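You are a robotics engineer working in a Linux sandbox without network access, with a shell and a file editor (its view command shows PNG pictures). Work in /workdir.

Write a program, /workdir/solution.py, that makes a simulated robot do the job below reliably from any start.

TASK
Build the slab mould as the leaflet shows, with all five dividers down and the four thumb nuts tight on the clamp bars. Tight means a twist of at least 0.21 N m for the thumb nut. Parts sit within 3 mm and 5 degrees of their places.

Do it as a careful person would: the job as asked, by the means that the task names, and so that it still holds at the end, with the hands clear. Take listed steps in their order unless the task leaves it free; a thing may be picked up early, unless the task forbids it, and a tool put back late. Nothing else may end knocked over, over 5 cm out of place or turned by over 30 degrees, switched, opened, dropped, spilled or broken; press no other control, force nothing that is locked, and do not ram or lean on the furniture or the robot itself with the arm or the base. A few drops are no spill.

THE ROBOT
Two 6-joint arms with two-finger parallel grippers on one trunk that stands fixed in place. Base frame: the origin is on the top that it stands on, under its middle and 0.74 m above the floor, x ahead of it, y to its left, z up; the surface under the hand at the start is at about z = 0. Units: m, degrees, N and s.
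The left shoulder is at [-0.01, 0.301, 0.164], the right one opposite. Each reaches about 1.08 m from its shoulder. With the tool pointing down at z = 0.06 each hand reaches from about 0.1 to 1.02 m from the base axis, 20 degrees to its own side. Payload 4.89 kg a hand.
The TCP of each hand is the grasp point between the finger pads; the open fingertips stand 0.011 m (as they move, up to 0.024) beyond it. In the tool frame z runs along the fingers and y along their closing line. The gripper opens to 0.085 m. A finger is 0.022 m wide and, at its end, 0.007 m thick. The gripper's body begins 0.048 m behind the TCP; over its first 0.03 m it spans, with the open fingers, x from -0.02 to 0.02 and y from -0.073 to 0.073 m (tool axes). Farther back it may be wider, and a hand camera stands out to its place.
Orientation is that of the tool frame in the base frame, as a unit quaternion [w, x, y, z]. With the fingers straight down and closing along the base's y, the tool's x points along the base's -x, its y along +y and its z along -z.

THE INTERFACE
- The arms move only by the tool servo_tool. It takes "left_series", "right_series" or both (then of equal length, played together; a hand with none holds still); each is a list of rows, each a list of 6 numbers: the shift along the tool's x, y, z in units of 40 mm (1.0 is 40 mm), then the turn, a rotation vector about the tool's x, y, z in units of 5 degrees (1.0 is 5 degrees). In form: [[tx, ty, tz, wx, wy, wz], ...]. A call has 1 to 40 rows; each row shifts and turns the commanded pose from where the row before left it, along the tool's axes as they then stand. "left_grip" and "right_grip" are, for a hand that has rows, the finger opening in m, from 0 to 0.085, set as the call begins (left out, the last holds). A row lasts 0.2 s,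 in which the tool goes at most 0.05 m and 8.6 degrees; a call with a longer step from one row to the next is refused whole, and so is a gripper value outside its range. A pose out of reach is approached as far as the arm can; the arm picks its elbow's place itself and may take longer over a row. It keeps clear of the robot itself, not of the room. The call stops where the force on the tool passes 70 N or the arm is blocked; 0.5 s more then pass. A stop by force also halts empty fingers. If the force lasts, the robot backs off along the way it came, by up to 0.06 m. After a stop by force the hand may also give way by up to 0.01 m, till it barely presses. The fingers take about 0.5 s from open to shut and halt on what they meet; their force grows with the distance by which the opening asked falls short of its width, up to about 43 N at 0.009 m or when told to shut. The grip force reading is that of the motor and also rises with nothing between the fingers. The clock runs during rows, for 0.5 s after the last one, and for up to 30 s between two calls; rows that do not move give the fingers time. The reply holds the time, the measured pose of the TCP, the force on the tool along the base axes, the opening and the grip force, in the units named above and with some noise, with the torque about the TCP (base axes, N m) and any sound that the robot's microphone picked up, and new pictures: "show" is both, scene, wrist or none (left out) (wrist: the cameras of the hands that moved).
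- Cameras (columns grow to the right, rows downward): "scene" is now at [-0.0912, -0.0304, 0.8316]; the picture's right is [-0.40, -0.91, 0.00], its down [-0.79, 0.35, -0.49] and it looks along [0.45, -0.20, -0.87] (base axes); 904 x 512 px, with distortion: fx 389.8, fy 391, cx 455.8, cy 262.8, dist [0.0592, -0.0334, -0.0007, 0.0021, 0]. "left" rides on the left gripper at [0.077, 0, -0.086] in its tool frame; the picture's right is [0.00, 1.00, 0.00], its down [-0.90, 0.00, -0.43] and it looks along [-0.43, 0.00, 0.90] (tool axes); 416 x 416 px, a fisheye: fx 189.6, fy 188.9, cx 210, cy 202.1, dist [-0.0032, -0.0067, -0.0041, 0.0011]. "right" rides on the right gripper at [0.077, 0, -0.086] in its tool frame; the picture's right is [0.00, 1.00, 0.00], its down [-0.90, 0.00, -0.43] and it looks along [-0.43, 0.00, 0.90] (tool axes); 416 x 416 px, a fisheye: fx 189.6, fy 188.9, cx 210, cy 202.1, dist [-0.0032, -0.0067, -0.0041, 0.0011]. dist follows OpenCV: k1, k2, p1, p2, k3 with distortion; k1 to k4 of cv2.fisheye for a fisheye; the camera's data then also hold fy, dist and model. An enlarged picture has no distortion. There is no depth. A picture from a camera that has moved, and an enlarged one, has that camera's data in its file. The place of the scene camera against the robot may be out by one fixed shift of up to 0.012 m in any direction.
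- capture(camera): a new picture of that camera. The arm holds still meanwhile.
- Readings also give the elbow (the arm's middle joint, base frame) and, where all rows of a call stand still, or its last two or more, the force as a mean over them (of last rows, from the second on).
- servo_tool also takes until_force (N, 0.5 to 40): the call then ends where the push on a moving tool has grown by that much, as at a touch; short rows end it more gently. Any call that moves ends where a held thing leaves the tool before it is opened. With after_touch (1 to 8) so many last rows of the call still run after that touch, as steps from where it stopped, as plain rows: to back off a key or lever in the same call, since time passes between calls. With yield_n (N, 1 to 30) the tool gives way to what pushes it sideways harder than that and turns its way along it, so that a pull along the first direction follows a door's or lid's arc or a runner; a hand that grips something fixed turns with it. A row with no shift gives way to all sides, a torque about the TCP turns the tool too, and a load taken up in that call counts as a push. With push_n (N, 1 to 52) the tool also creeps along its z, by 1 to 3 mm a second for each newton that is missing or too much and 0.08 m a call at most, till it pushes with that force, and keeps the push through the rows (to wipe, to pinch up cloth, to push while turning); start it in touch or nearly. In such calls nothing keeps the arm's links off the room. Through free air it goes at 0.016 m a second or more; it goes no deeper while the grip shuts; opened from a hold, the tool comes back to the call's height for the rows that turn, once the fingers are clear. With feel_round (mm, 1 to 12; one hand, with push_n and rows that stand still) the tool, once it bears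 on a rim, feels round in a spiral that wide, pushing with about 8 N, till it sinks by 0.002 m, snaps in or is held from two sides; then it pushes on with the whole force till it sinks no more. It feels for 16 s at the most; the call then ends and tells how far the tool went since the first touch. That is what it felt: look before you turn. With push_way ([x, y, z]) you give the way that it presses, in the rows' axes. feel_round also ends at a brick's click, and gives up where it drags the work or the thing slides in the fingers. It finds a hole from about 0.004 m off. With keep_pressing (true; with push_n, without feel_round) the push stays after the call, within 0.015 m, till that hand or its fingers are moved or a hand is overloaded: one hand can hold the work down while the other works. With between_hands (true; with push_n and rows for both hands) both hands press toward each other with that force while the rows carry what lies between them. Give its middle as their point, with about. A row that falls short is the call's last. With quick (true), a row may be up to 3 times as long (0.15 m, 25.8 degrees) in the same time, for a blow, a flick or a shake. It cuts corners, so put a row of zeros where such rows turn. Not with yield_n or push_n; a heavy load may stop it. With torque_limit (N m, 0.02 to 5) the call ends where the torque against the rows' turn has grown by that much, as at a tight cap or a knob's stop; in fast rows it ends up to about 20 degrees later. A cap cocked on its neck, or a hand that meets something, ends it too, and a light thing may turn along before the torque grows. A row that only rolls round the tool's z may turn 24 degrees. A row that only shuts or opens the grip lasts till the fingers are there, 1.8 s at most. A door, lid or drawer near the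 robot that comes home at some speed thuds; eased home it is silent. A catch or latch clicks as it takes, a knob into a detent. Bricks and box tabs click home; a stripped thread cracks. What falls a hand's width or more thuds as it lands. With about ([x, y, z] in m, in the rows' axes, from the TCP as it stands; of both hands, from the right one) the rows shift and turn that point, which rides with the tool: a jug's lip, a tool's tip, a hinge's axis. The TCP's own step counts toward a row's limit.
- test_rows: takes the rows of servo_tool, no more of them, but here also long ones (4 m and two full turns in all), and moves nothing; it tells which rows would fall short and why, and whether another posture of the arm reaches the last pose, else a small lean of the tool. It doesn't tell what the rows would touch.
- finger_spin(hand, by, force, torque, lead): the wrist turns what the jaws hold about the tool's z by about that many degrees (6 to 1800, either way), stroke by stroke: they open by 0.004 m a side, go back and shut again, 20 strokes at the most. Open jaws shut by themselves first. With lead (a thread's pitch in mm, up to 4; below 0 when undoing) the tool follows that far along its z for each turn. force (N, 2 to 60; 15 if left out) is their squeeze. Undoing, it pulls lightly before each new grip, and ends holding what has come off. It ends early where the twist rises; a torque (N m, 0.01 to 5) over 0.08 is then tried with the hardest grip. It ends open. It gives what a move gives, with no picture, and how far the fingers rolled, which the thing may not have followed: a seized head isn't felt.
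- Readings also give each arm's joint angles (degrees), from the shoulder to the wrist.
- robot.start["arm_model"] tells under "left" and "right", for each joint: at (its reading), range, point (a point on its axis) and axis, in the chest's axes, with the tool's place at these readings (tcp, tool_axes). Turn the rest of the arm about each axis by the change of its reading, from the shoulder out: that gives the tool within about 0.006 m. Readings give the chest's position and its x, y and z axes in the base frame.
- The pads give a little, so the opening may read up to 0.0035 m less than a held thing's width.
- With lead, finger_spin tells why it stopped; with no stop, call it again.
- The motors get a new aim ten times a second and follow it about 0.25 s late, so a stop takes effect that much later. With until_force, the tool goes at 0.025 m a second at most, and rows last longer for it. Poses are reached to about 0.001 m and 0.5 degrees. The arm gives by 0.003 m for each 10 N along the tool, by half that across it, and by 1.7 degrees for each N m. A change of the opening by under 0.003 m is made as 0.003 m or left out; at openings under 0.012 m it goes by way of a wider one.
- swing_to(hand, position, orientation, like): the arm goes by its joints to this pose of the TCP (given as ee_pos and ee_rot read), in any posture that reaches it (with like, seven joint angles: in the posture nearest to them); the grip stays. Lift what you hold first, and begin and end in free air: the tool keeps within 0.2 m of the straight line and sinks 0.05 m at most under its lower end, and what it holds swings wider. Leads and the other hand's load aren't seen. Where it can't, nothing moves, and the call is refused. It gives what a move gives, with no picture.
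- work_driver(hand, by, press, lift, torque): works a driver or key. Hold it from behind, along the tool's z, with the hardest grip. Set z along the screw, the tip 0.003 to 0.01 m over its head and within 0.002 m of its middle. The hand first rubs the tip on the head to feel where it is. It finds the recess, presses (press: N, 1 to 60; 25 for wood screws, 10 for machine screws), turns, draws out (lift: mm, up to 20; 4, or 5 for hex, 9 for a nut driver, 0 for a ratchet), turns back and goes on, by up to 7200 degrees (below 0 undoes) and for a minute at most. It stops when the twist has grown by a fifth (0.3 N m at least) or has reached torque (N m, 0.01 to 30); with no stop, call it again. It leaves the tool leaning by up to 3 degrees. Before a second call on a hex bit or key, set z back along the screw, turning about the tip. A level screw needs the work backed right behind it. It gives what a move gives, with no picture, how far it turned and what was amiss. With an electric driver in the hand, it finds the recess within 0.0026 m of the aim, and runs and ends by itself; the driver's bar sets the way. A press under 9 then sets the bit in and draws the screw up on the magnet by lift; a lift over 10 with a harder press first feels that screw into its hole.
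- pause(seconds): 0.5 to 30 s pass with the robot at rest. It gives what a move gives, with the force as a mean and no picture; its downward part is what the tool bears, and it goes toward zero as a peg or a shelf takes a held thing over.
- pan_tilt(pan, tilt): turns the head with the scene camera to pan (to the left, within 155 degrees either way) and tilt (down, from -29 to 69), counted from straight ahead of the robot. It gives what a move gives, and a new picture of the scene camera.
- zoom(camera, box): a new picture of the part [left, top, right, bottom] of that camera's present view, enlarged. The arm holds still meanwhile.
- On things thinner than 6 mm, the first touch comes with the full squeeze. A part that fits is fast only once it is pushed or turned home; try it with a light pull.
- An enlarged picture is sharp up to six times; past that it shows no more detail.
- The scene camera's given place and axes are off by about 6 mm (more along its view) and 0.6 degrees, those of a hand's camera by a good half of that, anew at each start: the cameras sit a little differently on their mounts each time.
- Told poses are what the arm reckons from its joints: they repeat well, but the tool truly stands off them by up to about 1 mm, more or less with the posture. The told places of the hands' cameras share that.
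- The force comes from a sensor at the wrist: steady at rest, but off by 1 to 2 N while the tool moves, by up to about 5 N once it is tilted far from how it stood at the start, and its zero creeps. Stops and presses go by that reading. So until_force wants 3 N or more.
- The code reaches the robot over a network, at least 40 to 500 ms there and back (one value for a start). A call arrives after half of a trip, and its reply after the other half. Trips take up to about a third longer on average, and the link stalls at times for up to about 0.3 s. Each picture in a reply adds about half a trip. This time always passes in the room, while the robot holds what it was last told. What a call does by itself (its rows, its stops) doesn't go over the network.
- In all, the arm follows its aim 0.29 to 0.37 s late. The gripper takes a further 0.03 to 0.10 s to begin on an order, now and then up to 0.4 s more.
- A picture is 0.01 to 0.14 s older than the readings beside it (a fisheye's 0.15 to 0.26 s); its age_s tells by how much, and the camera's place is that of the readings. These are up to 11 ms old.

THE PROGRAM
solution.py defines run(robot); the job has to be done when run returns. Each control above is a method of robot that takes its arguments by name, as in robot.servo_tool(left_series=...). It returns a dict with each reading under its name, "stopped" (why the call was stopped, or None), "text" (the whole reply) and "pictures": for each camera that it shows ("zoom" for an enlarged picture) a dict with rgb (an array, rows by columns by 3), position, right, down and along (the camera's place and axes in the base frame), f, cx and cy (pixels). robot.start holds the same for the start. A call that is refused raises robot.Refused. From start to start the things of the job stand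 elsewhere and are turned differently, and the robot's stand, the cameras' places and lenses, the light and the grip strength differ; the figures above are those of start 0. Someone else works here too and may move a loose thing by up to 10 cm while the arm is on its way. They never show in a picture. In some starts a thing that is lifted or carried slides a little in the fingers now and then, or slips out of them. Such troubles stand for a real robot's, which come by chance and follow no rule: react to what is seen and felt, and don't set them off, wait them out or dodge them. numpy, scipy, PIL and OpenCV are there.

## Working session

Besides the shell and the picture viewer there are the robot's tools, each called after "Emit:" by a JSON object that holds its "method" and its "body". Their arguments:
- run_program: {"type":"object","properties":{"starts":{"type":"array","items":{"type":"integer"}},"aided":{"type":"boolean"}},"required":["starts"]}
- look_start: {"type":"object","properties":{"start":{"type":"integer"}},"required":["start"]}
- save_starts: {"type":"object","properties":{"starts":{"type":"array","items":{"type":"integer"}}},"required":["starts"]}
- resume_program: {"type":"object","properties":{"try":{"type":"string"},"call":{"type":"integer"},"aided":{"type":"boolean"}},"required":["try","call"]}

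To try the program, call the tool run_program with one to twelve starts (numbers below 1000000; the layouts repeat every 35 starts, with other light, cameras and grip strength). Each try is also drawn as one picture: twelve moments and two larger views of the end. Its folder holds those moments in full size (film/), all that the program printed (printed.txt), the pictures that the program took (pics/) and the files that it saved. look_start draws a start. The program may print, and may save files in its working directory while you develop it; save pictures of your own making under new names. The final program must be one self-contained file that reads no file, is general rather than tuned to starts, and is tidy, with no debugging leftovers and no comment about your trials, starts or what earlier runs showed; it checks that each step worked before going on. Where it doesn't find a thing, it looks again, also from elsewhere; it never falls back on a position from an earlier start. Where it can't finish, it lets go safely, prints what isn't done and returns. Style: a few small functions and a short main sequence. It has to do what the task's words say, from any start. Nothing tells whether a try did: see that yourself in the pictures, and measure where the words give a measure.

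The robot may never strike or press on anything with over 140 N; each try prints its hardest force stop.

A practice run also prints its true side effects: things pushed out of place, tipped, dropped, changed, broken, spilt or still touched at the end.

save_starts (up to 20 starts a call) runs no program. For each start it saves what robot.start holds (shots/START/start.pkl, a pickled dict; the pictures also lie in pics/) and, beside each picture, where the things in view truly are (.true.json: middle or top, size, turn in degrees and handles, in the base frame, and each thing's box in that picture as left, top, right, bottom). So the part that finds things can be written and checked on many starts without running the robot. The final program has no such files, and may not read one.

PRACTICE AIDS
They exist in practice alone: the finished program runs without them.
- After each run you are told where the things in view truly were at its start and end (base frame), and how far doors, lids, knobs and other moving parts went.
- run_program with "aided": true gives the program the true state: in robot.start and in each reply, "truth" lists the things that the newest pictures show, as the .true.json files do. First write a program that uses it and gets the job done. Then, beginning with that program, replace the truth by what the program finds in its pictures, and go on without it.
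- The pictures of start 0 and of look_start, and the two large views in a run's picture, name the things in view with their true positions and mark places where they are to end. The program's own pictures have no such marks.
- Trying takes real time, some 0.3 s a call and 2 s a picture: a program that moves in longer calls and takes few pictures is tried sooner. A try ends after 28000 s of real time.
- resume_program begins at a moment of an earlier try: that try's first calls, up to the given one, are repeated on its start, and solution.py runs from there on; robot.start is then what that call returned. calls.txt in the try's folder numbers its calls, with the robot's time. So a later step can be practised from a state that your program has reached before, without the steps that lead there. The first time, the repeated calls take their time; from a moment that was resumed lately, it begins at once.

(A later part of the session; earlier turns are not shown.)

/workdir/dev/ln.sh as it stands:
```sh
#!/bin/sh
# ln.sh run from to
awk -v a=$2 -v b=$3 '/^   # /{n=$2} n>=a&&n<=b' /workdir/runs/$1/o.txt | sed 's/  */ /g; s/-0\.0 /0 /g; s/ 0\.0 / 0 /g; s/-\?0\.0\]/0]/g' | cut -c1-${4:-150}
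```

```bash
cd /workdir; dev/ln.sh 048_start143 180 300 160 | grep -v "grip=0.085\|LOOK" | head -190
```

```text
 # 180 t344 L 1 until_force=6 [290.0 -205.6 52.4 | -3.6 0.1 -0.2] F -0.1 0.2 0.9 M -0.04 0 0.01 w16.3 
 confirm long divider[290.0 -206.0 6.0 | -3.9 0 0] 1.00
 # 182 t346 L 1 grip=0.0 [290.0 -205.6 52.4 | -4.1 0.1 -0.2] F -0.4 0.15 0.77 M -0.02 -0.03 0 w2.8 
 # 184 t352 L 2 until_force=12 [290.3 -205.2 137.5 | -4.1 0.1 -0.2] F -0.3 0.2 -0.6 M -0.01 -0.07 0.01 w2.3 
> build_in plan 0.8 slot1 turn0 grip 0.6 left long divider[290.0 -206.0 6.0 | -3.9 0 0] hand[0.0 0 47.0 | 0 0.0 0] o17
 # 185 t355 L 12 [296.4 -13.8 170.7 | -90.2 0 -0.2] F -0.4 0 -0.2 M 0.03 -0.11 -0.01 w2.3 
 # 186 t356 L 1 [256.1 -13.5 153.7 | -90.0 0.1 -0.1] F -0.4 0.3 -0.2 M 0.01 -0.05 0.02 w2.3 
 # 188 zoom {'5.58 times; it has an f, cx and cy of its own': ''}
 # 189 zoom {'2.03 times; it has an f, cx and cy of its own': ''}
 hold [4.9 0.3 -52.1 | 0 0 0] 0.93
 mould 0.85 [267.5 -13.7 0 | -90.4 0 0] s0(-0.6 -0.5 0.0) e1(0.1 0.3 0.1) e0(0.6 -0.8 -0.0) s1(0.9 0.1 -0.1)
 err [5.0 -38.7 30.6 | 0.3 0.1 -0.1]
 # 190 t358 L 2 [295.8 -9.3 124.1 | -90.4 0.5 -0.2] F -1.4 -0.6 3.3 M 0.3 -0.11 0.08 w2.3 
 err [0.4 0.7 0.8 | -0.2 0.5 -0.1]
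 # 192 t360 L 1 [294.3 -8.0 122.4 | -90.5 0 -0.2] F -0.4 -0.9 3.0 M 0.25 -0.08 0 w2.3 
 err [-0.4 -0.7 -0.7 | -0.2 -0.1 -0.1]
 # 194 t363 L 1 [295.6 -7.8 123.2 | -90.4 -0.5 -0.2] F -0.6 0.2 -0.2 M -0.04 -0.09 0.01 w2.3 
 # 196 t365 L 1 until_force=6 [295.5 -8.4 114.7 | -90.5 -0.1 -0.1] F -0.8 -0.4 2.7 M 0.15 -0.13 0.02 w2.8 
> wiggle left 0.001 0.002 0.003 1.000 0.001
 # 198 t372 L 30 [295.6 -8.9 111.0 | -90.6 -0.3 -0.2] F 0.12 -0.56 1.94 M 0.2 -0.07 -0.03 w2.8 
 # 199 t374 L 2 [295.6 -8.9 110.9 | -90.5 -0.3 -0.2] F -0.03 -0.53 1.81 M 0.19 -0.04 -0.02 w2.8 
> wiggle left 0.001 0.004 0.003 1.000 0.002
 # 200 t380 L 30 [295.4 -11.2 107.4 | -90.6 -0.5 -0.2] F -0.34 0.2 1.16 M 0.09 -0.1 -0.01 w2.8 
 # 201 t382 L 2 [295.4 -11.2 107.4 | -90.6 -0.5 -0.2] F -0.32 0.47 0.78 M 0.06 -0.08 0 w2.8 
 # 202 t382 L 1 until_force=6 [295.4 -11.5 106.0 | -90.6 -0.4 -0.1] F -0.4 -0.4 1.4 M 0.11 -0.07 0.01 w2.8 
 # 204 t385 L 1 until_force=7 [295.6 -11.5 105.4 | -90.6 -0.5 -0.2] F -0.3 0.2 1.6 M 0.02 -0.07 0.01 w2.8 STOP touch 
> wiggle left 0.002 0.002
 # 206 t392 L 30 [296.2 -11.9 105.1 | -90.6 -0.7 0.1] F -0.24 -1.34 9.73 M 0 -0.11 0.01 w2.8 
 # 207 t394 L 1 until_force=12 [295.5 -11.3 105.6 | -90.6 -0.7 0.1] F -0.6 -0.5 1.3 M 0 -0.16 0.01 w2.8 STOP touch 
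> wiggle left 0.002 0.002
 # 209 t401 L 30 [296.0 -11.9 105.3 | -90.6 -0.8 0.2] F -0.59 -1.19 9.69 M 0.04 -0.09 0.01 w2.8 
 # 210 t403 L 1 until_force=18 [296.0 -12.1 105.3 | -90.6 -0.7 0.2] F 0.2 -0.3 2.2 M 0 -0.07 -0.01 w2.8 STOP touch 
> wiggle left 0.002 0.002
 # 212 t410 L 30 [296.0 -12.1 105.3 | -90.7 -0.8 0.3] F 0.05 -1.45 9.94 M 0.09 -0.11 -0.02 w2.8 
!! TROUBLE a long divider does not go down
> back_off
 # 213 t414 L 2 until_force=15 [294.7 -10.8 172.7 | -90.6 -0.7 0.1] F -0.6 0.2 -0.6 M -0.03 -0.09 0 w2.8 
===== long divider call 213 t 414.2 cpu 58
> put_aside grip 0.6 left long divider[256.5 -18.2 101.6 | -90.0 0.1 -0.1] hand[0.0 0 47.0 | 0 0.0 0] o17
> set_down grip 0.6 left long divider[295.1 -12.7 41.1 | -90.6 -0.5 -0.1] hand[0.0 0 47.0 | 0 0.0 0] o17 [300.0 250.0 0 | 30.0 0 0]
 # 214 t419 L 16 [299.3 250.2 171.3 | 30.0 0.1 0] F -0.5 -0.2 0 M 0.04 -0.08 0.01 w2.8 
 # 215 t420 L 2 [299.3 249.9 96.3 | 29.9 0.1 -0.2] F -0.3 0.2 -0.1 M 0 -0.06 -0.01 w2.8 
 # 216 t422 L 2 until_force=8 [300.0 250.0 64.7 | 29.9 -0.3 -0.2] F -0.3 -0.1 1.4 M -0.02 -0.08 -0.01 w2.1 STOP touch 
 # 218 t426 L 10 grip=0.006 [299.8 250.0 64.5 | 29.9 0.2 0.1] F -0.73 0.28 0.37 M -0.08 -0.11 0 w6.4 
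 # 219 t427 L 1 grip=0.017 [299.7 250.0 64.5 | 29.9 -0.3 -0.1] F -0.61 0.23 0.34 M 0 -0.12 0.01 w17.3 
 # 220 t428 L 1 [298.9 250.2 109.2 | 29.9 0 0] F -0.3 0.2 -0.1 M 0 -0.05 0 w17.3 
 # 221 t429 L 1 grip=0.06 [298.9 250.2 149.4 | 29.9 0 -0.1] F -0.4 0.4 0.1 M -0.02 -0.05 -0.03 w60.5 
===== long divider call 221 t 429.2 cpu 59
> survey end board
 mould 0.96 [268.0 -14.1 0 | -90.0 0 0] s0(-0.6 -0.6 0.1) e1(0.4 -0.1 -0.1) e0(0.2 -0.8 -0.0) s1(0.9 0.1 -0.1)
 # 224 zoom {'1.00 times; it has an f, cx and cy of its own': ''}
 # 225 zoom {'1.79 times; it has an f, cx and cy of its own': ''}
 mould 0.94 [267.9 -14.5 0 | -90.0 0 0] s0(-1.2 -0.7 0.1) e1(0.5 0.7 -0.0) e0(-0.3 -1.5 -0.1) s1(1.4 0 -0.1)
 # 228 zoom {'0.99 times; it has an f, cx and cy of its own': ''}
 # 229 zoom {'1.86 times; it has an f, cx and cy of its own': ''}
> inspect grip 0.2 left long divider[300.0 250.0 0 | 30.0 0 0] hand[0.0 0 47.0 | 0 0.0 0] o17
 # 230 t438 L 2 grip=0.06 [299.4 250.2 132.1 | 29.9 0.1 0] F -0.8 0.2 0.9 M 0 -0.13 0 w60.5 
 confirm thumb nut[396.7 216.3 0 | 0 0.0 0] 0.97
!! TROUBLE a long divider is not where it was seen
> back_off
===== long divider call 233 t 442.5 cpu 62
> survey end board
 mould 0.93 [268.1 -15.0 0 | -90.0 0 0] s0(-1.6 -0.9 0.1) e1(0.5 0.8 -0.1) e0(-0.6 -2.2 -0.0) s1(1.8 -0.1 -0.1)
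 # 236 zoom {'1.02 times; it has an f, cx and cy of its own': ''}
 # 237 zoom {'1.94 times; it has an f, cx and cy of its own': ''}
 mould 0.93 [268.0 -15.6 0 | -90.0 0 0] s0(-2.2 -1.0 0.1) e1(0.2 1.2 -0.1) e0(0.4 -2.8 -0.0) s1(2.5 -0.1 -0.1)
 # 240 zoom {'0.95 times; it has an f, cx and cy of its own': ''}
 # 241 zoom {'1.70 times; it has an f, cx and cy of its own': ''}
> inspect grip 0.5 right long divider[288.0 -239.2 6.0 | -3.8 0 0] hand[0.0 0 47.0 | 0 0.0 0] o17
 # 242 t452 R 13 grip=0.06 [287.7 -239.2 138.8 | -4.0 -0.3 0.2] F -0.5 -0.3 0.6 M 0.03 -0.06 -0.02 w60.0 
 confirm cross divider[281.4 -338.2 6.0 | -3.7 0 0] 1.00
 confirm cross divider[285.7 -272.1 6.0 | -3.6 0 0] 0.96
 confirm cross divider[283.4 -305.2 6.0 | -3.7 0 0] 1.00
 confirm clamp bar[274.2 -400.8 0 | 2.8 0 0] 1.00
 confirm long divider[287.5 -239.0 6.0 | -3.7 0 0] 1.00
> take grip 0.5 right long divider[287.5 -239.0 6.0 | -3.7 0 0] hand[0.0 0 47.0 | 0 0.0 0] o17
 # 244 t456 R 2 grip=0.017 [287.3 -238.7 93.9 | -3.9 -0.2 0.1] F -0.7 0 0.9 M 0 -0.09 0.01 w17.3 
 # 245 t458 R 1 until_force=6 [287.0 -238.7 53.9 | -3.9 -0.2 0.1] F -0.9 -0.3 0.8 M 0.04 -0.12 -0.02 w17.3 
 confirm long divider[287.8 -238.6 6.0 | -3.8 0 0] 1.00
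 # 247 t460 R 1 grip=0.0 [286.9 -238.7 54.0 | -3.9 -0.2 0.1] F -0.83 -0.22 0.82 M 0.01 -0.08 -0.03 w2.8 
 # 249 t466 R 2 until_force=12 [286.9 -238.8 138.7 | -3.9 -0.2 0.1] F -0.9 0.2 -0.5 M -0.04 -0.13 -0.03 w2.8 
> build_in plan 0.8 slot0 turn180 grip 0.5 right long divider[287.8 -238.6 6.0 | -3.8 0 0] hand[0.0 0 47.0 | 0 0.0 0] o17
 # 250 t471 R 17 [239.5 -15.8 173.6 | 89.8 0.1 -0.2] F -0.7 -0.4 0.2 M 0.06 -0.11 -0.02 w2.8 
 # 251 t472 R 1 [280.5 -15.3 156.7 | 89.7 0.1 -0.2] F -0.9 0 -0.1 M -0.01 -0.14 -0.03 w2.8 
 # 253 zoom {'5.58 times; it has an f, cx and cy of its own': ''}
 # 254 zoom {'2.06 times; it has an f, cx and cy of its own': ''}
 hold [0.5 0.2 -48.0 | 0 0.0 0] 0.96
 mould 0.87 [267.6 -15.4 0 | -90.1 0 0] s0(-1.9 -0.9 0.1) e1(0 2.0 0.1) e0(0.3 -4.0 0.0) s1(2.4 -0.1 -0.0)
 err [-2.5 -40.6 37.9 | -0.2 0.1 -0.2]
 # 255 t474 R 2 [238.9 -13.5 118.9 | 89.7 0.1 -0.2] F -0.3 -0.1 0.4 M 0.02 -0.03 0 w2.8 
 err [-0.7 0.3 0.1 | -0.2 0.1 -0.2]
 # 257 t477 R 1 until_force=6 [238.9 -12.8 109.2 | 89.7 0.2 -0.3] F -0.6 -0.2 0.5 M 0.02 -0.09 0 w2.8 
 # 259 t479 R 1 until_force=6 [239.3 -13.1 102.7 | 89.7 0.1 -0.2] F -0.8 -0.2 0.2 M 0.02 -0.11 -0.02 w2.8 
 # 261 t482 R 1 until_force=7 [239.3 -12.8 63.8 | 89.7 -0.2 -0.3] F -0.7 0.3 0.9 M 0.05 -0.12 -0.03 w2.8 STOP touch 
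 # 263 t484 R 1 grip=0.017 [239.3 -12.9 63.7 | 89.7 -0.2 -0.3] F -0.72 -0.04 0.51 M -0.02 -0.09 -0.03 w16.8 
 # 264 t485 R 1 [239.2 -13.0 98.8 | 89.7 -0.2 -0.3] F -0.8 0.1 0 M -0.02 -0.1 -0.02 w16.8 
 # 265 t487 R 3 grip=0.0 [236.2 -13.0 98.6 | 89.7 -0.2 -0.3] F -0.4 0.04 0.09 M 0.01 -0.05 -0.02 w0.0 
 # 266 t488 R 1 until_force=8 [236.0 -12.5 83.6 | 89.7 -0.2 -0.3] F -0.7 0.3 2.1 M -0.01 -0.1 -0.02 w0.0 STOP touch 
 # 267 t489 R 1 [236.0 -13.6 83.9 | 89.7 -0.2 -0.3] F -0.51 0.32 1.31 M -0.03 -0.06 -0.03 w0.0 
excess 0.1
 # 268 t491 R 3 grip=0.06 [235.7 -13.4 148.3 | 89.7 -0.2 -0.3] F -0.7 -0.4 0.1 M 0.06 -0.11 -0.02 w60.5 
 mould 0.91 [268.2 -15.2 0 | -90.1 0 0] s0(-1.9 -1.0 0.1) e1(0.6 2.2 0.1) e0(-0.3 -2.7 0.0) l0(0.0 -0.1 0.0) s1(2.6 -0.3 0.0)
===== long divider call 269 t 491.6 cpu 67
> look_round
 # 272 t499 R 19 [319.1 -269.9 379.6 | 10.1 -0.3 -0.1] F -0.5 0.4 -0.2 M -0.06 -0.05 -0.03 w60.5 
 room [529.4 0.5 130.0 | 4.0 30.0 0] [624.2 7.1 130.0 | 4.0 -8.7 0] [1194.0 0 0.0 | 0 0.0 0] [694.0 1187.7 178.0 | 0 0.0 0] [0.0 -1040.8 0 | 0 0.0 0]
 base [268.2 -15.2 0 | -90.1 0 0] clutter 2434
 stock side board
 stock end board
 stock long divider
 stock cross divider [283.3 -304.8 6.0 | -3.7 0 0] [283.7 -272.7 6.0 | -3.9 0 0] [280.4 -337.3 6.0 | -3.7 0 0]
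 stock clamp bar [391.3 -475.4 0 | -8.1 0 0] [272.3 -400.8 0 | 3.0 0 0]
 stock thumb nut [396.6 217.8 0 | 0 0.0 0] [508.0 -279.7 0 | 0 0.0 0] [557.5 -343.9 0 | 0 0.0 0] [435.2 457.7 0 | 0 0.0 0]
===== long divider call 288 t 525.5 cpu 91
> recover long divider[268.2 -15.2 0 | -90.1 0 0]
 cands 0.86[300. 247. 3.] t91 0.40[238. 1. 28.] t82 0.39[194. 1. 26.] t96 0.34[147. -8. 23.] t15 0.33[379. -15. 65.] t104
 # 299 t579 R 10 [454.6 -276.1 381.5 | 0.1 -0.2 0] F -1.2 0.3 0 M -0.06 -0.16 -0.03 w85.1 
```

```bash
cd /workdir; cat src/50_job.py
```

```text
# ---------------------------------------------------------------- taking and leaving parts

def approach(bench, grip, opening=None):
    hand = grip.part.pose @ grip.hand
    go(bench, grip.arm, hand @ pose(z=LOOK), [hand], opening, load=carried(grip.hold, part_balls(grip.part.kind)))


def inspect(bench, grip):
    """Look closely at a part from above its grip, and from higher up if it is not there."""
    arm, part, hand = grip.arm, grip.part, grip.part.pose @ grip.hand
    approach(bench, grip, LOOK_OPENING)
    if not (bench.refresh(arm.look(), part)
            or any(bench.refresh(view, part) for view in peek(bench, arm, [hand @ pose(z=z) for z in (.22, .15)]))):
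        bench.parts.remove(part)
        bench.mistakes.append(part.pose)
        raise Trouble(f"a {part.kind.name} is not where it was seen")


def straddle(bench, grip):
    """Bring the open fingers down on both sides of a part. Returns the picture from there."""
    arm, hand = grip.arm, grip.part.pose @ grip.hand
    if gap(arm.aim, hand @ pose(z=LOOK))[0] > .01 or gap(arm.aim, hand)[1] > 5:
        approach(bench, grip)
    travel(arm, [hand @ pose(z=.04)], grip=grip.opening, rest=1)
    scant = grip.part.kind.height < THIN or abs(grip.hand[2, 1]) > .15    # then the fingertips go down till they touch
    arm.move(hand @ pose(z=-.008 * scant), until_force=6)
    view = arm.look()
    if (view.hand - hand)[2, 3] > .003:
        bench.bumps += [(view.hand @ pose(0, s * (grip.opening / 2 + .004), -TIP - .005), np.full(3, .005)) for s in (-1, 1)]
        raise Trouble(f"the fingers met something beside a {grip.part.kind.name}")
    return view


def pinch(grip):
    grip.arm.grip(0)
    if not grip.arm.feels(grip.part.kind):
        grip.arm.grip(max(grip.opening, grip.arm.opening + .007))
        raise Trouble(f"the fingers did not close on a {grip.part.kind.name}")
    return grip.arm.look()


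def lift(arm):
    """Lift a part from between its neighbours, stopping if it snags."""
    travel(arm, [arm.aim @ pose(z=LOOK)], until_force=12)


def take(bench, grip, errand):
    """Grip a part, lift it clear and do the errand with it."""
    arm, part, before = grip.arm, grip.part, grip.part.pose
    view = straddle(bench, grip)
    least = .45 if part.kind.foot or bench.setbacks else .65
    if part not in bench.lost and not (bench.confirm(view, part, .003, least) and gap(part.pose, before)[0] < .005):
        raise Trouble(f"a {part.kind.name} has moved")
    x, _, z = (inv(view.hand) @ part.pose)[:3, 3]
    view = pinch(grip)
    arm.held, arm.hold, arm.errand = part, frame(grip.hold[:3, :3], (x, grip.hold[1, 3], z)), errand
    if part.kind is NUT:
        arm.hold = inv(view.hand) @ held_nut(arm, view)[0]
    lift(arm)
    errand()


def let_go(arm, opening):
    """Open the fingers and draw back to where the hand can look."""
    arm.grip(opening)
    arm.held = arm.errand = None
    travel(arm, [arm.aim @ pose(z=.045)])
    travel(arm, [arm.aim @ pose(z=LOOK - .045)], grip=LOOK_OPENING)


def height_over(arm, T):
    return (arm.pose @ arm.hold - T)[2, 3]


def sink(arm, T, force):
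    """Lower the held part to a little under the height of a pose. Returns whether it was stopped."""
    stop = arm.move(raised(arm.aim, -height_over(arm, T) - .004), until_force=force)
    arm.look()
    if not arm.feels(arm.held.kind):
        raise Trouble(f"a {arm.held.kind.name} has left the fingers")
    return bool(stop)


# ---------------------------------------------------------------- making room

def touch_down(bench, arm, T):
    """Carry the held part to a place on the table and press it flat there."""
    go(bench, arm, over(T) @ inv(arm.hold), then=[T @ inv(arm.hold)])
    travel(arm, [raised(T, .05) @ inv(arm.hold)])
    sink(arm, raised(T, -.012), 8)


def set_down(bench, grip, T):
    """Stand the held part on the table."""
    touch_down(bench, grip.arm, T)
    bench.put(grip.part, T)
    if grip.part.kind.foot:    # a divider is steadied between nearly shut fingers till it has stopped rocking
        grip.arm.follow([grip.arm.aim] * 10, grip=grip.part.kind.width + .003)
    let_go(grip.arm, grip.part.kind.width + .014)


def free_spots(bench, grip, keep_out=(), suits=lambda T: True):
    """Places on the table to which a grip can take its part, the roomy and near ones first."""
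    part, yaws = grip.part, (yaw_of(grip.part.pose @ grip.hand @ grip.hold), *range(0, 360, 30))
    for room, step in ((.033, .05), (.016, .03)):
        spots = np.array([pose(x, y, 0, yaw) for x in np.arange(.15, .65, step) for y in np.arange(-.9, .39, step) for yaw in yaws])
        spots = spots[bench.overlap(carried(spots, part_balls(part.kind, room)), bench.boxes(part) + list(keep_out)) < 0]
        costs = site_costs(bench, grip.arm, part, spots @ inv(grip.hold))[0] if len(spots) else np.empty(0)
        order = np.argsort(costs + 2 * norm((spots - part.pose)[:, :2, 3], axis=1))
        spots = spots[order[costs[order] < 1]]
        spots = spots[np.sort(np.unique(spots[:, :2, 3], axis=0, return_index=True)[1])]
        yield from (T for T in itertools.islice(filter(suits, spots[:60]), 12) if carrying_cost(bench, grip, T) < 1.5)


def put_aside(bench, grip):
    """Stand the held part on the table where it can be gripped afresh."""
    def handy(T):
        return any(other.cost < 1.5 for other in easy_grips(bench, Part(grip.part.kind, T), bench.arms))
    grip.arm.hold, grip.part.pose = grip.hold, grip.arm.aim @ pose(z=-LOOK) @ grip.hold
    T = next(free_spots(bench, grip._replace(hand=inv(grip.hold)), suits=handy), None)
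    if T is None:
        raise NoWay(f"no room to put a {grip.part.kind.name} down")
    set_down(bench, grip, T)


def move_aside(bench, part, **wishes):
    """Take a loose part to a roomy place. Returns whether there was a way to."""
    def choice(arms):
        return next(((grip, T) for arm in arms for grip in easy_grips(bench, part, [arm])[:3]
                     for T in free_spots(bench, grip, **wishes)), (None, None))
    grip, T = choice(sorted(bench.arms, key=lambda arm: polar(arm, part.pose)[0]))
    if grip:
        inspect(bench, grip)
        grip, T = choice([grip.arm])
    if grip:
        take(bench, grip, lambda: set_down(bench, grip, T))
    return bool(grip)


def relay(bench, part):
    """Move a part to where one of the arms can take it on to its seat. Returns whether there was a way to."""
    def serves(T):
        before, part.pose = part.pose, T
        cost = best_plan(bench, [part], bench.open_slots(part.kind), bench.arms, upright=True).cost
        part.pose = before
        return cost < TOO_RISKY
    return move_aside(bench, part, suits=serves)


def cramping(bench, bases):
    """For poses of the base: by how much the mould would be too near the robot for the arms to turn and reach."""
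    points = carried(bases, np.c_[np.r_[STUDS, STUDS * [1, 0, 1]], np.zeros(8)])[..., :2]
    limits = [((0, 0), .12)] + [(arm.linkage.shoulder[:2] + offset, radius) for arm in bench.arms
                                for offset, radius in (((0, 0), .215), ((.165, -.035 * arm.linkage.sign), .074))]
    return sum(np.maximum(radius - norm(points - centre, axis=-1).min(-1), 0) for centre, radius in limits)


def slides(bench, movable):
    """Less cramped poses to which the mould can slide, the best first, as (way, movable parts that lie in it)."""
    base = bench.base.pose
    outline = np.c_[BASE.edges[::2, 2] * [1, 1, .5], np.full(len(BASE.edges[::2]), .012)]
    steps = np.array(list(itertools.product(np.arange(-.06, .25, .015), np.arange(-.1, .45, .02), range(-90, 91, 15))))
    goals = np.array([pose(x, y) @ base @ pose(yaw=yaw) for x, y, yaw in steps])
    gains = cramping(bench, base) - cramping(bench, goals)
    feet = np.array([POLE[0]] + [arm.linkage.column[-1] for arm in bench.arms])

    def meets(poses, boxes):
        balls = carried([base, *poses], outline)
        depths = [box_overlap(balls, [box]) for box in boxes] + [bench.overlap(balls, []), ball_overlap(balls, feet)]
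        return np.any([depth[1:] > max(0, depth[0] + MM) for depth in depths], 0)
    order = np.argsort(norm(steps * [1, 1, .002 * 2 ** bench.setbacks], axis=1) - 20 * gains)
    goals = goals[order[gains[order] >= min(.008, cramping(bench, base))]]
    for goal in goals[~meets(goals, bench.surroundings(*movable))]:
        way = between(base, goal, .015, 5)
        if not meets(way, bench.surroundings(*movable)).any():
            yield way, [part for part in movable if meets(way, [part.box]).any()]


def slide(bench, grip, goal):
    """Drag the mould by a side board to a pose."""
    arm, handle, before = grip.arm, grip.part.seat @ grip.hand, bench.base.pose
    way = [T @ handle for T in between(before, goal)]
    go(bench, arm, before @ handle @ pose(z=LOOK), then=[before @ handle, *way], grip=LOOK_OPENING)
    find_mould(bench, arm.look())
    if gap(before, bench.base.pose)[0] > .006:
        raise Trouble("the mould is not where it was")
    straddle(bench, grip)
    pinch(grip)
    handle = inv(bench.base.pose) @ arm.aim
    arm.follow([T @ handle for T in between(bench.base.pose, goal, .008, 2)], until_force=35)
    moved = arm.pose @ inv(handle)
    bench.move_base(pose(*moved[:2, 3], 0, yaw_of(moved)))
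    let_go(arm, grip.opening)
    find_mould(bench, arm.look())
    if gap(bench.base.pose, goal)[1] > max(8, .7 * gap(before, goal)[1]):
        raise Trouble("the mould did not turn with the hand")


def make_room(bench, urgent):
    """Slide a mould that stands too near the robot away from it; only if that ends the squeeze, unless it is
    urgent. Returns whether anything was moved."""
    base = bench.base.pose
    if cramping(bench, base) < (.001 if urgent else .008) or not bench.built(SIDE) or bench.setbacks > 2 and not urgent:
        return False
    options = holds(SIDE, leaning=True)
    handles = sorted((grip for part in bench.built(SIDE) for grip in easy_grips(bench, part, bench.arms, options)[:12]),
                     key=lambda grip: grip.cost)
    near = min(bench.arms, key=lambda arm: polar(arm, base)[0])

    def can_drag(grip, T):
        bench.move_base(T)
        cost = site_costs(bench, grip.arm, grip.part, [grip.part.pose @ grip.hand])[0][0]
        bench.move_base(base)
        return cost < 1.5 and (grip.arm is near or cramping(bench, T) < cramping(bench, base) + .01)
    for movable in [bench.loose(NUT)] + bool(urgent) * [[part for part in bench.loose() if not part.kind.foot]]:
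        for way, blocking in itertools.islice(slides(bench, movable), 30):
            if not urgent and cramping(bench, way[-1]) > .004:
                break
            grip = next((grip for grip in handles if all(can_drag(grip, T) for T in way[::-3])), None)
            if grip and not blocking:
                slide(bench, grip, way[-1])
                return True
            if grip and move_aside(bench, blocking[0], keep_out=[BASE.box(T) for T in way]):
                return True
    return False


# ---------------------------------------------------------------- building parts in

def stripe_end(view, start, end, flanked):
    """The point between start and end at which a divider's upper edge fades, and how sharply it does."""
    points = np.linspace(start, end, 300)
    aside = np.outer([-3.8, -1.3, -1, 0, 1, 1.3, 3.8], view.hand[:3, 1] * MM)
    colour = cv2.remap(view.image, np.float32(view.project(points[:, None] + aside)), None, cv2.INTER_LINEAR,
                       borderMode=cv2.BORDER_REPLICATE)
    colour = cv2.blur(colour, (1, 7))
    middle = colour[:, 1:6].mean(1)
    contrast = norm(flanked * colour[:, ::6] - middle[:, None], axis=2).min(1)
    drop = np.minimum(contrast[:-8] - contrast[8:], norm(middle[:-8] - middle[8:], axis=1)) / (contrast[:-8] + 40)
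    return points[drop.argmax() + 4], drop.max()


def held_divider(arm, view):
    """A held divider's pose: its height from where it passes between the pads, the rest from its near end."""
    kind = arm.held.kind
    T, share = fit([view], kind.edges, view.hand @ arm.hold, dict(y=.0005, yaw=.1), reaches=(2, 2))
    end = np.array([-np.sign(arm.hold[0, 0]) * kind.length / 2, 0, kind.height])
    a, b = apply(inv(view.hand) @ T, [end, end * [0, 0, 1]])
    pad, up = apply(view.hand, a + (b - a) * (-PAD - a[0]) / (b - a)[0]), view.hand[:3, 2]
    found, _ = stripe_end(arm.zoom(view, pad), pad - .015 * up, pad + .004 * up, False)
    if (found - pad) @ up < -.002:
        T = pose(*found - pad) @ T
    corner, out = apply(T, end - [0, 0, .002]), T[:3, 0] * np.sign(end[0])
    if view.sees([corner])[0]:
        found, sharpness = stripe_end(arm.zoom(view, corner), corner - .014 * out, corner + .014 * out, True)
        T = pose(*(found - corner) * (sharpness > .2)) @ T
    return T, max(share, .6)


def held_nut(arm, view):
    return fit([view], NUT.edges, view.hand @ arm.hold, dict(x=.005, y=.001), search=dict(x=.008))


def held_solid(arm, view):
    """A held board's or bar's pose; its height and lean are changed only where it has clearly slid."""
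    kind, T = arm.held.kind, view.hand @ arm.hold
    across = np.ptp(kind.edges[..., 0], axis=1) < .1 * MM
    edges = np.repeat(kind.edges, 1 + 2 * across * (kind is END), 0)
    spread = dict(x=.001, y=.0005, yaw=.3)
    best, share = fit([view], edges, T, spread, reaches=(3, 2, 2))
    for free, gain in ((dict(x=.0004, z=.002), .07), (dict(x=.003, z=.002, pitch=3), .15)):
        if share < 1 - gain:
            S, better = max((fit([view], edges, raised(T, -z * MM), {**spread, **free}, reaches=(4, 3, 2, 2))
                             for z in range(0, 15, 3)), key=lambda f: f[1] - 2 * gap(f[0], T)[0])
            if better > share + gain:
                best, share = S, better
    return best, share


def measure_hold(arm, view):
    kind = arm.held.kind
    T, share = (held_nut if kind is NUT else held_divider if kind.foot else held_solid)(arm, view)
    if share < .45 or (gap(T, view.hand @ arm.hold)[0] > .0015 if kind is NUT else share < .6):
        raise Trouble(f"the {kind.name} is not in the fingers as it was")
    arm.held.pose, arm.hold = T, inv(view.hand) @ T


def target(bench, kind, seat):
    """A seat's pose, shifted as the boards that are to guide the part's ends are shifted."""
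    T, guides = bench.base.pose @ seat, bench.built(GUIDES.get(kind, BASE))
    if not guides:
        return T
    ends = []
    for end in (seat @ pose(-kind.length / 2), seat @ pose(kind.length / 2)):
        guide = min(guides, key=lambda part: gap(part.seat, end)[0])
        ends.append((inv(T) @ guide.pose @ inv(SEATS[guide.kind][guide.slot]) @ end)[:2, 3])
    return T @ pose(*np.mean(ends, 0), yaw=np.degrees((ends[1] - ends[0])[1] / kind.length))


def nudge(arm, hand, goal):
    """The step, out of those that the motors can make, that brings the held part's ends nearest to their goal."""
    head = pose(*hand[:3, 3], arm.readings["head pan, tilt"][0])
    need = inv(head) @ goal @ inv(hand @ arm.hold) @ head
    steps = np.r_[need[:3, 3] / MM, 2 * Rotation.from_matrix(need[:3, :3]).as_euler("ZYX", degrees=True)]
    ends = [(s * arm.held.kind.length / 2, 0, 0) for s in (-1, 1)]
    near = [np.zeros(6)] + [np.round(steps) + (x, y, 0, yaw, 0, 0) for x, y, yaw in itertools.product((-1, 0, 1), repeat=3)]
    moves = [head @ pose(*step[:3] * MM, *step[3:] / 2) @ inv(head) for step in near]
    misses = [norm((apply(move @ hand @ arm.hold, ends) - apply(goal, ends)) * [1, 1, .2], axis=1).max() for move in moves]
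    return None if misses[0] < max(.6 * MM, min(misses) + .25 * MM) and abs(steps[4:]).max() < 1 else moves[np.argmin(misses[1:]) + 1]


def line_up(bench, arm, seat, height):
    """Look from beside the seat, then bring the held part's underside to a height right over it."""
    above = raised(seat, STUD_TOP + .016 - seat[2, 3])
    places = sorted((above @ pose(y=y) for y in (-.04, .04)), key=lambda T: norm(T[:2, 3])) + [above]
    hands = bench.base.pose @ places @ inv(arm.hold)
    costs = np.maximum(risk(bench, arm, hands, arm.opening, arm.load, arm.held, others=arm.other.body()), 1)
    travel(arm, [hands[np.argmin(costs + [0, .1, 1])]])
    view = arm.look()
    measure_hold(arm, view)
    beside = inv(bench.base.pose) @ arm.aim
    find_mould(bench, view)
    if gap(bench.base.pose @ beside, arm.aim)[0] > .01:
        go(bench, arm, bench.base.pose @ over(seat) @ inv(arm.hold))
        view = arm.look()
    goal = raised(target(bench, arm.held.kind, seat), height - seat[2, 3])
    for _ in range(3):
        move = nudge(arm, view.hand, goal)
        if move is None:
            return
        travel(arm, [move @ arm.aim])
        view = arm.look()


def wiggle(arm, along, across, depth=.004, free_end=0, drift=0.):
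    """Circle the held part while pressing it lightly down, so that it finds its way in. If one end (-1 or 1) is
    free already, the part swings about that end and drifts toward it."""
    part, length = arm.aim @ arm.hold @ pose(drift * free_end), arm.held.kind.length
    loop = [(along * np.cos(8 * s), across * np.sin(8 * s), depth * (s / 2 + 1 / 8)) for s in np.linspace(0, 1, 24)]
    arm.follow([part @ pose(x, y * (1 - abs(free_end) / 2), -z, -free_end * np.degrees(y / length)) @ inv(arm.hold)
                for x, y, z in loop + [(0, 0, depth * s / 8) for s in (5, 6, 8, 8, 8, 8)]])


def bearing(arm):
    """The upward force on the held part, and the torque about its underside that lifts its -x end."""
    part, sensor, force = arm.aim @ arm.hold, .125 * arm.aim[:3, 2], arm.reading("mean force")
    at_sensor = arm.reading("moment") - np.cross(sensor, arm.reading("wrist_force"))
    return np.array([force[2], (at_sensor + np.cross(sensor + (arm.aim - part)[:3, 3], force)) @ part[:3, 1]])


def feel_in(arm, entry, grooved):
    """Lower the held part some way past the height of its entry, searching by feel where it comes to rest on that."""
    unloaded, radii = bearing(arm), [.0015, .003, .005]
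    for level, least in ((pose(z=entry), 1.2), (pose(z=entry - .008), 2.2)):
        stopped = height_over(arm, level) > -.003 and sink(arm, level, 6)
        while stopped or (bearing(arm) - unloaded)[0] > least:
            if not radii:
                raise Trouble(f"a {arm.held.kind.name} does not find its way in")
            radius, tipping = radii.pop(0), (bearing(arm) - unloaded)[1]
            along, across, drift = (MM, radius + .5 * MM, .5 * radius + .5 * MM) if grooved else (radius, radius, 0)
            wiggle(arm, along, across, .004 if stopped else .0025, np.sign(tipping) * (abs(tipping) > .12), drift)
            stopped = arm.follow([arm.aim] * 2)


def lower_in(bench, arm, seat):
    """Lower the held part into its grooves or over its studs, till it goes no further."""
    kind = arm.held.kind
    entry = RIM if kind in GUIDES else STUD_TOP
    line_up(bench, arm, seat, entry + .005)
    feel_in(arm, entry, kind in GUIDES)
    for force, slack in ((7, .0035), (12, .0035), (18, .012)):
        sink(arm, seat, force)
        if height_over(arm, seat) < slack:
            return
        wiggle(arm, .0015, .0015)
    raise Trouble(f"a {kind.name} does not go down")


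def start_nut(bench, arm, seat):
    """Set the held nut on the tip of its stud."""
    top = pose(z=STUD_TOP)
    line_up(bench, arm, seat, STUD_TOP + .005)
    sink(arm, raised(top, -.005), 4)
    for search in ({}, dict(feel_round=3)):
        arm.follow([arm.aim] * 5, push_n=8, **search)
        if height_over(arm, top) < -.004:
            return
    raise Trouble("a thumb nut does not find its stud")


def spin_tight(arm):
    """Spin the nut between the fingers down. Returns whether it took enough twist."""
    for twist in 4 * [TWIST] + 5 * [LEAST_TWIST]:
        arm.readings.update(arm.robot.finger_spin(hand=arm.side, by=1800, lead=LEAD, torque=twist))
        arm.aim, stop = arm.pose, arm.readings["stopped"]
        if stop:
            return "rose to the torque" in stop or any(float(felt) >= LEAST_TWIST for felt in re.findall(r"([\d.]+) N m", stop))
    return False


def press_home(arm, part):
    """Press on a built part with shut fingers, from a little above it. Returns how much too high it stands."""
    def excess():
        tips = apply(arm.pose, [(x, y, .0013 - TIP) for x in (-.011, .011) for y in (-.007, .007)])
        return tips[:, 2].min() - part.pose[2, 3] - part.kind.height
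    travel(arm, [arm.aim @ pose(y=.0035)], grip=0, rest=2)
    if arm.feels(part.kind):    # it stands so high that it reaches between the fingers
        return np.inf
    for force in (8, 20):
        arm.move(raised(arm.aim, -excess() - .006), until_force=force)
        arm.follow([arm.aim])
        found = excess()
        if found < .002:
            break
    return found


def take_back(bench, plan, hand):
    """Grip a part that has stuck too high in the mould where it was let go, to stand it on the table again."""
    arm = plan.grip.arm
    travel(arm, [raised(hand, .05)], grip=plan.opening, rest=2)
    travel(arm, [hand], until_force=6)
    pinch(plan.grip)
    arm.held, arm.errand = plan.grip.part, lambda: put_aside(bench, plan.grip)


def secure(bench, plan, hand):
    """Tighten a part if it is a nut, then feel whether it is down."""
    arm, part = plan.grip.arm, plan.grip.part
    if gap(arm.aim, hand)[0] > .01:
        go(bench, arm, hand @ pose(z=LOOK), then=[hand], grip=plan.opening)
    if part.kind is NUT:
        travel(arm, [raised(hand, .003)], until_force=8)
    tight = part.kind is not NUT or spin_tight(arm)
    travel(arm, [raised(arm.aim if part.kind is NUT else hand, .035)])
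    excess = press_home(arm, part)
    if not (tight and abs(excess) < .0025):
        if tight or excess < -.0025 or bench.setbacks > 1:
            arm.errand = None
            bench.lose(part)
            if excess > 0 and part.kind is not NUT:
                take_back(bench, plan, hand)
        raise Trouble(f"a {part.kind.name} does not sit as it should")
    arm.errand = None
    travel(arm, [raised(arm.aim, .01), raised(arm.aim, .01) @ pose(z=LOOK - .03)], grip=LOOK_OPENING)
    bench.track_mould(arm.look())


def build_in(bench, plan):
    """Take the held part to its seat and see that it sits there."""
    arm, part = plan.grip.arm, plan.grip.part
    seat = SEATS[part.kind][plan.slot] @ pose(yaw=plan.turn)
    hands = [bench.base.pose @ seat @ pose(yaw=turn) @ inv(arm.hold) for turn in ((0, -50, -100, -150) if part.kind is NUT else (0,))]
    go(bench, arm, bench.base.pose @ over(seat) @ inv(arm.hold), then=hands)
    arm.errand = lambda: put_aside(bench, plan.grip)
    bench.tries[part.kind, plan.slot].append(arm.aim)
    (start_nut if part.kind is NUT else lower_in)(bench, arm, seat)
    part.slot, part.seat, part.pose = plan.slot, seat, bench.base.pose @ seat
    arm.grip(plan.opening)
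    hand = arm.aim
    arm.held, arm.errand = None, lambda: secure(bench, plan, hand)
    arm.errand()
```

```bash
cd /workdir; cat src/35_bench.py; sed -n 60,170p src/20_fit.py
```

```text
# ---------------------------------------------------------------- what is known of the table

VOXEL, GRID_CORNER, GRID_SHAPE = .01, np.array([-.1, -1.1, .005]), (90, 200, 30)


def clutter_distance(views, boxes):
    """For each voxel over the table, how far it is from coloured things other than the boxes."""
    index = np.indices(GRID_SHAPE[:2] + (14,)).reshape(3, -1).T
    for view in views:
        index = index[view.sample(view.tints["coloured"], GRID_CORNER + index * VOXEL) != 0]
    points, votes = GRID_CORNER + index * VOXEL, 0
    for view in views:
        eye = view.camera[:3, 3]
        known = hidden(eye, 2 * points - eye, [(T, half + .012) for T, half in boxes])
        votes = votes + (view.sample(view.tints["coloured"], points) == 1) * ~known
    free = np.ones(GRID_SHAPE, bool)
    free[tuple(index[votes >= 3].T)] = free[-1, -1, 0] = False
    return distance_transform_edt(free) * VOXEL


class Bench:
    """The arms, the base, the parts, the walls and whatever else is in the way."""

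    def __init__(self, robot):
        self.readings = dict(robot.start)
        left, right = self.arms = [Arm(robot, side, self.readings) for side in ("left", "right")]
        left.other, right.other = right, left
        self.base, self.parts, self.room, self.clutter = None, [], [], np.ones(GRID_SHAPE)
        self.lost = []       # parts that have fallen, at their last known poses
        self.found = None    # the one of them that has just been seen, while room is made round it
        self.rack = {}       # for each divider, the piece of the rack that it stood in
        self.bumps = []      # boxes for unseen things that a hand has met
        self.mistakes = []   # places where a closer look showed no part
        self.tries = defaultdict(list)    # for each kind and slot, the poses from which a hand has tried to fill it
        self.setbacks = 0    # how many steps in a row have gone wrong
        self.rounds, self.ready = itertools.count(), False

    def loose(self, kind=None):
        return [part for part in self.parts if part.seat is None and kind in (None, part.kind)]

    def built(self, kind=None):
        return [part for part in self.parts if part.seat is not None and kind in (None, part.kind)]

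    def open_slots(self, kind):
        return [slot for slot in range(kind.count) if slot not in [part.slot for part in self.built(kind)]]

    def move_base(self, T):
        self.base.pose = T
        for part in self.built():
            part.pose = T @ part.seat

    def put(self, part, T):
        part.pose = T
        if part.kind.foot and T[2, 3] > .003:
            self.rack[part] = T @ pose(z=.012 - part.kind.foot), np.array([.05, .0165, .012])

    def lose(self, part):
        """Note that it is no longer known how a part lies."""
        part.slot = part.seat = None
        if part in self.parts:
            self.parts.remove(part)
            self.lost.append(part)

    def surroundings(self, *but):
        """Boxes of everything but the mould, held parts and the parts named."""
        but = [*but, *(arm.held for arm in self.arms)]
        return [part.box for part in self.loose() + [self.found] if part and part not in but] + self.room + [*self.rack.values()]

    def boxes(self, *but):
        if not self.base:
            return []
        studs = [(self.base.pose @ pose(x, y, STUD_TOP / 2), np.array([.004, .004, STUD_TOP / 2])) for x, y, _ in STUDS]
        return self.surroundings(*but) + studs + [part.box for part in [self.base] + self.built() if part not in but]

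    def from_clutter(self, points):
        index = np.clip(np.round((points - GRID_CORNER) / VOXEL).astype(int), 0, np.array(GRID_SHAPE) - 1)
        return self.clutter[tuple(np.moveaxis(index, -1, 0))]

    def overlap(self, balls, boxes):
        """How deep balls cut into the boxes or into the clutter, for each pose."""
        clutter = balls[..., 3] + VOXEL - self.from_clutter(balls[..., :3])
        return np.maximum(box_overlap(balls, boxes + self.bumps) + MM, clutter.max(-1))

    def vacant(self, kind, T, *but):
        """Whether a part could stand there, with all else where it is."""
        return box_overlap(carried([T], part_balls(kind) * [1, 1, 1, 0]), [
            (S, half + .004) for S, half in self.room + [p.box for p in [self.base] + self.parts if p not in but]])[0] < 0

    def enter(self, kind, found):
        """Add the missing parts of a kind from its sightings, those last that have proved wrong before."""
        found = [(sum(gap(T, wrong)[0] < .02 for wrong in self.mistakes), T) for T in found]
        for mistakes, T in sorted(found, key=lambda f: f[0]):
            if mistakes < 2 and sum(part.kind is kind for part in self.parts) < kind.count and self.vacant(kind, T):
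                self.parts.append(Part(kind, T))
                self.put(self.parts[-1], T)

    def take_stock(self, views):
        """Find all loose parts anew."""
        self.parts = self.built() + [arm.held for arm in self.arms if arm.held]
        self.bumps, self.rack = [], {part: box for part, box in self.rack.items() if part in self.parts}
        for kind in ORDER:
            if sum(part.kind is kind for part in self.parts) < kind.count:
                self.enter(kind, standing_nuts(views, self.boxes()) if kind is NUT
                           else standing_boards(views, kind, self.room, self.boxes()))
        clutter = clutter_distance(views, self.boxes())
        self.clutter = np.maximum(clutter, self.clutter) if self.ready else clutter    # what has fallen since is no clutter

    def confirm(self, view, part, doubt=.006, least=.77):
        """Measure a loose part where it is thought to be. Returns whether it is there."""
        T, share = locate(view, part.kind, part.pose, self.boxes(part), doubt)
        if share > .77:
            self.put(part, T)
        return share > least

    def track(self, view, part):
        """Find a loose part that may have been moved. Returns whether it was found."""
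        found = [T for trust, T in spot(view, part.kind, self.room, part.pose[2, 3])
                 if trust > .6 and gap(T, part.pose)[0] < .16
                 and all(gap(T, other.pose)[0] > .012 for other in self.parts if other is not part)
                 and self.vacant(part.kind, T, *self.loose())]
        if found:
            T = min(found, key=lambda T: gap(T, part.pose)[0])
            turned = part.kind not in (SIDE, END) and gap(T, part.pose)[1] > 90
            self.put(part, T @ pose(yaw=180 * turned))
        return bool(found) and self.confirm(view, part, .002)

    def review(self, view, but=None):
        """Bring the loose parts that a close picture shows well up to date."""
        for part in self.loose():
            points = apply(part.pose, part.kind.edges[:, 2])
            if part is not but and norm((part.pose - view.told)[:2, 3]) < .18 and view.sees(points, self.boxes(part)).mean() > .7:
                self.confirm(view, part) or self.track(view, part)

    def refresh(self, view, target):
        """Bring a part and its neighbours up to date. Returns whether the part is there."""
        self.review(view, target)
        return self.track(view, target) or target.kind is NUT and self.confirm(view, target)

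    def measure_mould(self, view, doubt=0.):
        """Measure where the mould stands, then each board on it. Returns the share of its edges that is borne out."""
        held = [arm.held.kind.box(arm.pose @ arm.hold) for arm in self.arms if arm.held]
        edges = np.concatenate([BASE.edges, STUD_TIPS] + [apply(part.seat, part.marks(view)) for part in self.built()])
        T, share = fit([view], edges, self.base.pose, dict(x=.005, y=.005, z=.0005, yaw=2), self.boxes() + held,
                       dict(x=doubt, y=doubt, yaw=300 * doubt) if doubt else None)
        if share > .7:
            self.move_base(T)
            for part in self.built(SIDE) + self.built(END) + self.built(LONG):
                S, good = fit([view], part.marks(view), part.pose, dict(x=.001, y=.001, yaw=.25),
                              self.boxes() + held, dict(x=.004, y=.0015))
                if good > .7:
                    part.seat = inv(T) @ S
            self.move_base(raised(T, -T[2, 3]))
        return share

    def track_mould(self, view):
        """Find the mould, which may have been moved. Returns whether it was found."""
        before = self.base.pose
        if self.measure_mould(view) > .8 or self.measure_mould(view, .012) > .75:
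            return True
        guesses = [T for _, T in spot(view, BASE)] + [
            T @ inv(part.seat) for part in self.built(SIDE) for _, T in spot(view, SIDE, foot=BASE.height)]
        for T in guesses:
            self.move_base(T @ pose(yaw=180 * (gap(T, before)[1] > 90)))
            if gap(T, before)[0] < .2 and self.measure_mould(view, .004) > .8:
                return True
        self.move_base(before)
        return False


                "brown": np.clip(7 * (red - light), 0, 2.2) * np.clip(3 * light + 4.5, 0, 1),
                "blue": np.clip(-5 * warm - .3, 0, 1) * np.clip(3 + 2 * light, 1, 4),
                "dark": -2.5 * light - 4 * np.maximum(abs(warm - .15) - .4, 0),
                "coloured": np.float32((abs(warm - .03) > .33) & (light > -1.1))}

    def pixels(self, points):
        """Pixels of points in the camera's frame."""
        lens, (x, y, z) = self.lens, np.moveaxis(points, -1, 0)
        if lens.get("model") == "fisheye":
            r = np.hypot(x, y) + 1e-12
            t = np.arctan2(r, z)
            scale = np.where(t < 1.1, t * np.polyval([*lens["dist"][::-1], 1], t * t), 9) / r
        else:
            scale = 1 / np.maximum(z, 1e-3)
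        return np.stack([lens["f"] * x * scale + lens["cx"], lens.get("fy", lens["f"]) * y * scale + lens["cy"]], -1)

    def project(self, points):
        return self.pixels(apply(inv(self.camera), points))

    def sample(self, image, points):
        """The image's values where it shows the points; NaN where those are out of sight."""
        u, v = np.clip(np.round(self.project(points)), 0, np.array(self.rgb.shape[1::-1]) - 1).astype(int).T
        return np.where(self.clear[v, u], image[v, u], np.nan)

    def sees(self, points, boxes=()):
        return (self.sample(self.clear, points) == 1) & ~hidden(self.camera[:3, 3], points, boxes)

    def from_above(self, image, T, cell, count):
        """The image laid on the x-y plane of T, count cells to each side; NaN where that is out of sight."""
        x, y = np.meshgrid(*[np.arange(-count, count + 1) * cell] * 2)
        uv = np.float32(self.project(apply(T, np.stack([x, y, 0 * x], -1))))
        plan = cv2.remap(image, uv, None, cv2.INTER_LINEAR)
        plan[cv2.remap(np.uint8(self.clear), uv, None, cv2.INTER_NEAREST) == 0] = np.nan
        return plan

    def contrast(self, uv, reach):
        """Normals of strokes (pixels), steps across them and the colour change at each step."""
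        along = uv[:, -1] - uv[:, 0]
        normal = along[:, ::-1] * [1, -1] / (norm(along, axis=1)[:, None] + 1e-9)
        steps = np.arange(-np.ceil(reach) - 1, np.ceil(reach) + 1.1, .5)
        grid = (uv[:, :, None] + normal[:, None, None] * steps[:, None]).astype(np.float32)
        colour = cv2.remap(self.image, grid.reshape(-1, len(steps), 2), None, cv2.INTER_CUBIC,
                           borderMode=cv2.BORDER_REPLICATE).reshape(len(uv), 5, len(steps), 3).mean(1)
        return normal, steps[1:-1], norm(colour[:, 2:] - colour[:, :-2], axis=2)

    def nearest_edges(self, uv, reach):
        """For strokes (pixels): the edge point that lies across each, its normal, and whether there is one."""
        normal, steps, change = self.contrast(uv, reach)
        a, b, c = change[:, :-2], change[:, 1:-1], change[:, 2:]
        worth = (b >= a) * (b > c) * (b > 4) * np.sqrt(b) * np.exp(-1.5 * (steps[1:-1] / reach) ** 2)
        best = np.arange(len(uv)), worth.argmax(1)
        a, b, c = a[best], b[best], c[best]
        shift = steps[1:-1][best[1]] + .25 * np.clip((a - c) / (a - 2 * b + c - 1e-6), -2, 2)
        return uv[:, 2] + normal * shift[:, None], normal, worth[best] > 0


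def refine(looks, spread, reaches, start=None):
    """Robust least squares on edges. A look is a view with a function from the unknowns to strokes in its camera's
    frame. Returns the unknowns and, for each stroke, whether it ends up on an edge."""
    spread = np.array(spread, float)
    x = np.zeros(len(spread)) if start is None else start / spread
    for reach in reaches:
        found = [view.nearest_edges(view.pixels(model(x * spread)), reach) for view, model in looks]
        there = np.concatenate([f[2] for f in found])

        def misses(at):
            return np.concatenate([((view.pixels(model(at * spread)[:, 2]) - point) * normal).sum(1)
                                   for (view, model), (point, normal, _) in zip(looks, found)])
        miss = misses(x)
        slope = np.array([(misses(x + e * 1e-3) - miss) * 1e3 for e in np.eye(len(x))]).T
        there &= abs(slope).max(1) < 1e3
        step, scale = np.zeros(len(x)), max(.5, reach / 3)
        for _ in range(6):
            weight = there / (1 + ((miss + slope @ step) / scale) ** 2) / scale ** 2
            step = -np.linalg.solve(slope.T @ (slope * weight[:, None]) + np.eye(len(x)), slope.T @ (weight * miss) + x)
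        x = x + step
    return x * spread, there & (abs(miss + slope @ step) < 1.2)


def sweep(view, model, spans):
    """Try a grid of the unknowns within their spans and return the point with the most edge under the strokes."""
    uv = view.pixels(model(np.zeros(len(spans))))
    flow = np.array([(view.pixels(model(e * 1e-3)[:, 2]) - uv[:, 2]) * 1e3 for e in np.diag(spans)])
    keep = abs(flow).max((0, 2)) < 1e3
    uv, flow = uv[keep], flow[:, keep]
    normal, steps, change = view.contrast(uv, min(70, norm(flow, axis=2).sum(0).max()))
    flow = (flow * normal).sum(2)
    counts = np.clip(np.ceil(np.percentile(abs(flow), 98, axis=1) / 1.2), 0, 18).astype(int)
    grid = np.array(list(itertools.product(*[np.arange(-n, n + 1) / max(n, 1) for n in counts])), np.float32)
    worth = cv2.blur(change / (change + 25), (3, 1))
    index = np.clip((grid @ flow.astype(np.float32) - np.float32(steps[0])) * 2 + .5, 0, len(steps) - 1).astype(int)
    score = worth[np.arange(len(uv)), index].sum(1) - .3 * (grid ** 2).sum(1)
    return grid[score.argmax()] * spans


def fit(views, edges, T, spread, boxes=(), search=None, reaches=(6, 4, 2, 2)):
    """Pose near T that lays the edges on the pictures, and the share of them that is borne out. spread says how far
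    each of x, y, z, yaw, pitch and roll may be out; search gives spans to be tried through first."""
    names, looks = list(spread), []
    for view in views:
        shown = edges[view.sees(apply(T, edges[:, 2]), boxes)]
        if len(shown) >= 6:
            looks.append((view, lambda x, shown=shown, start=inv(view.camera) @ T:
                          apply(start @ pose(**dict(zip(names, x))), shown)))
    if not looks:
        return T, 0.
    start = sweep(*looks[0], np.array([search.get(name, 0.) for name in names])) if search else None
    x, good = refine(looks, list(spread.values()), (3, 2, 2) if search else reaches, start)
    return T @ pose(**dict(zip(names, x))), good.mean()
```

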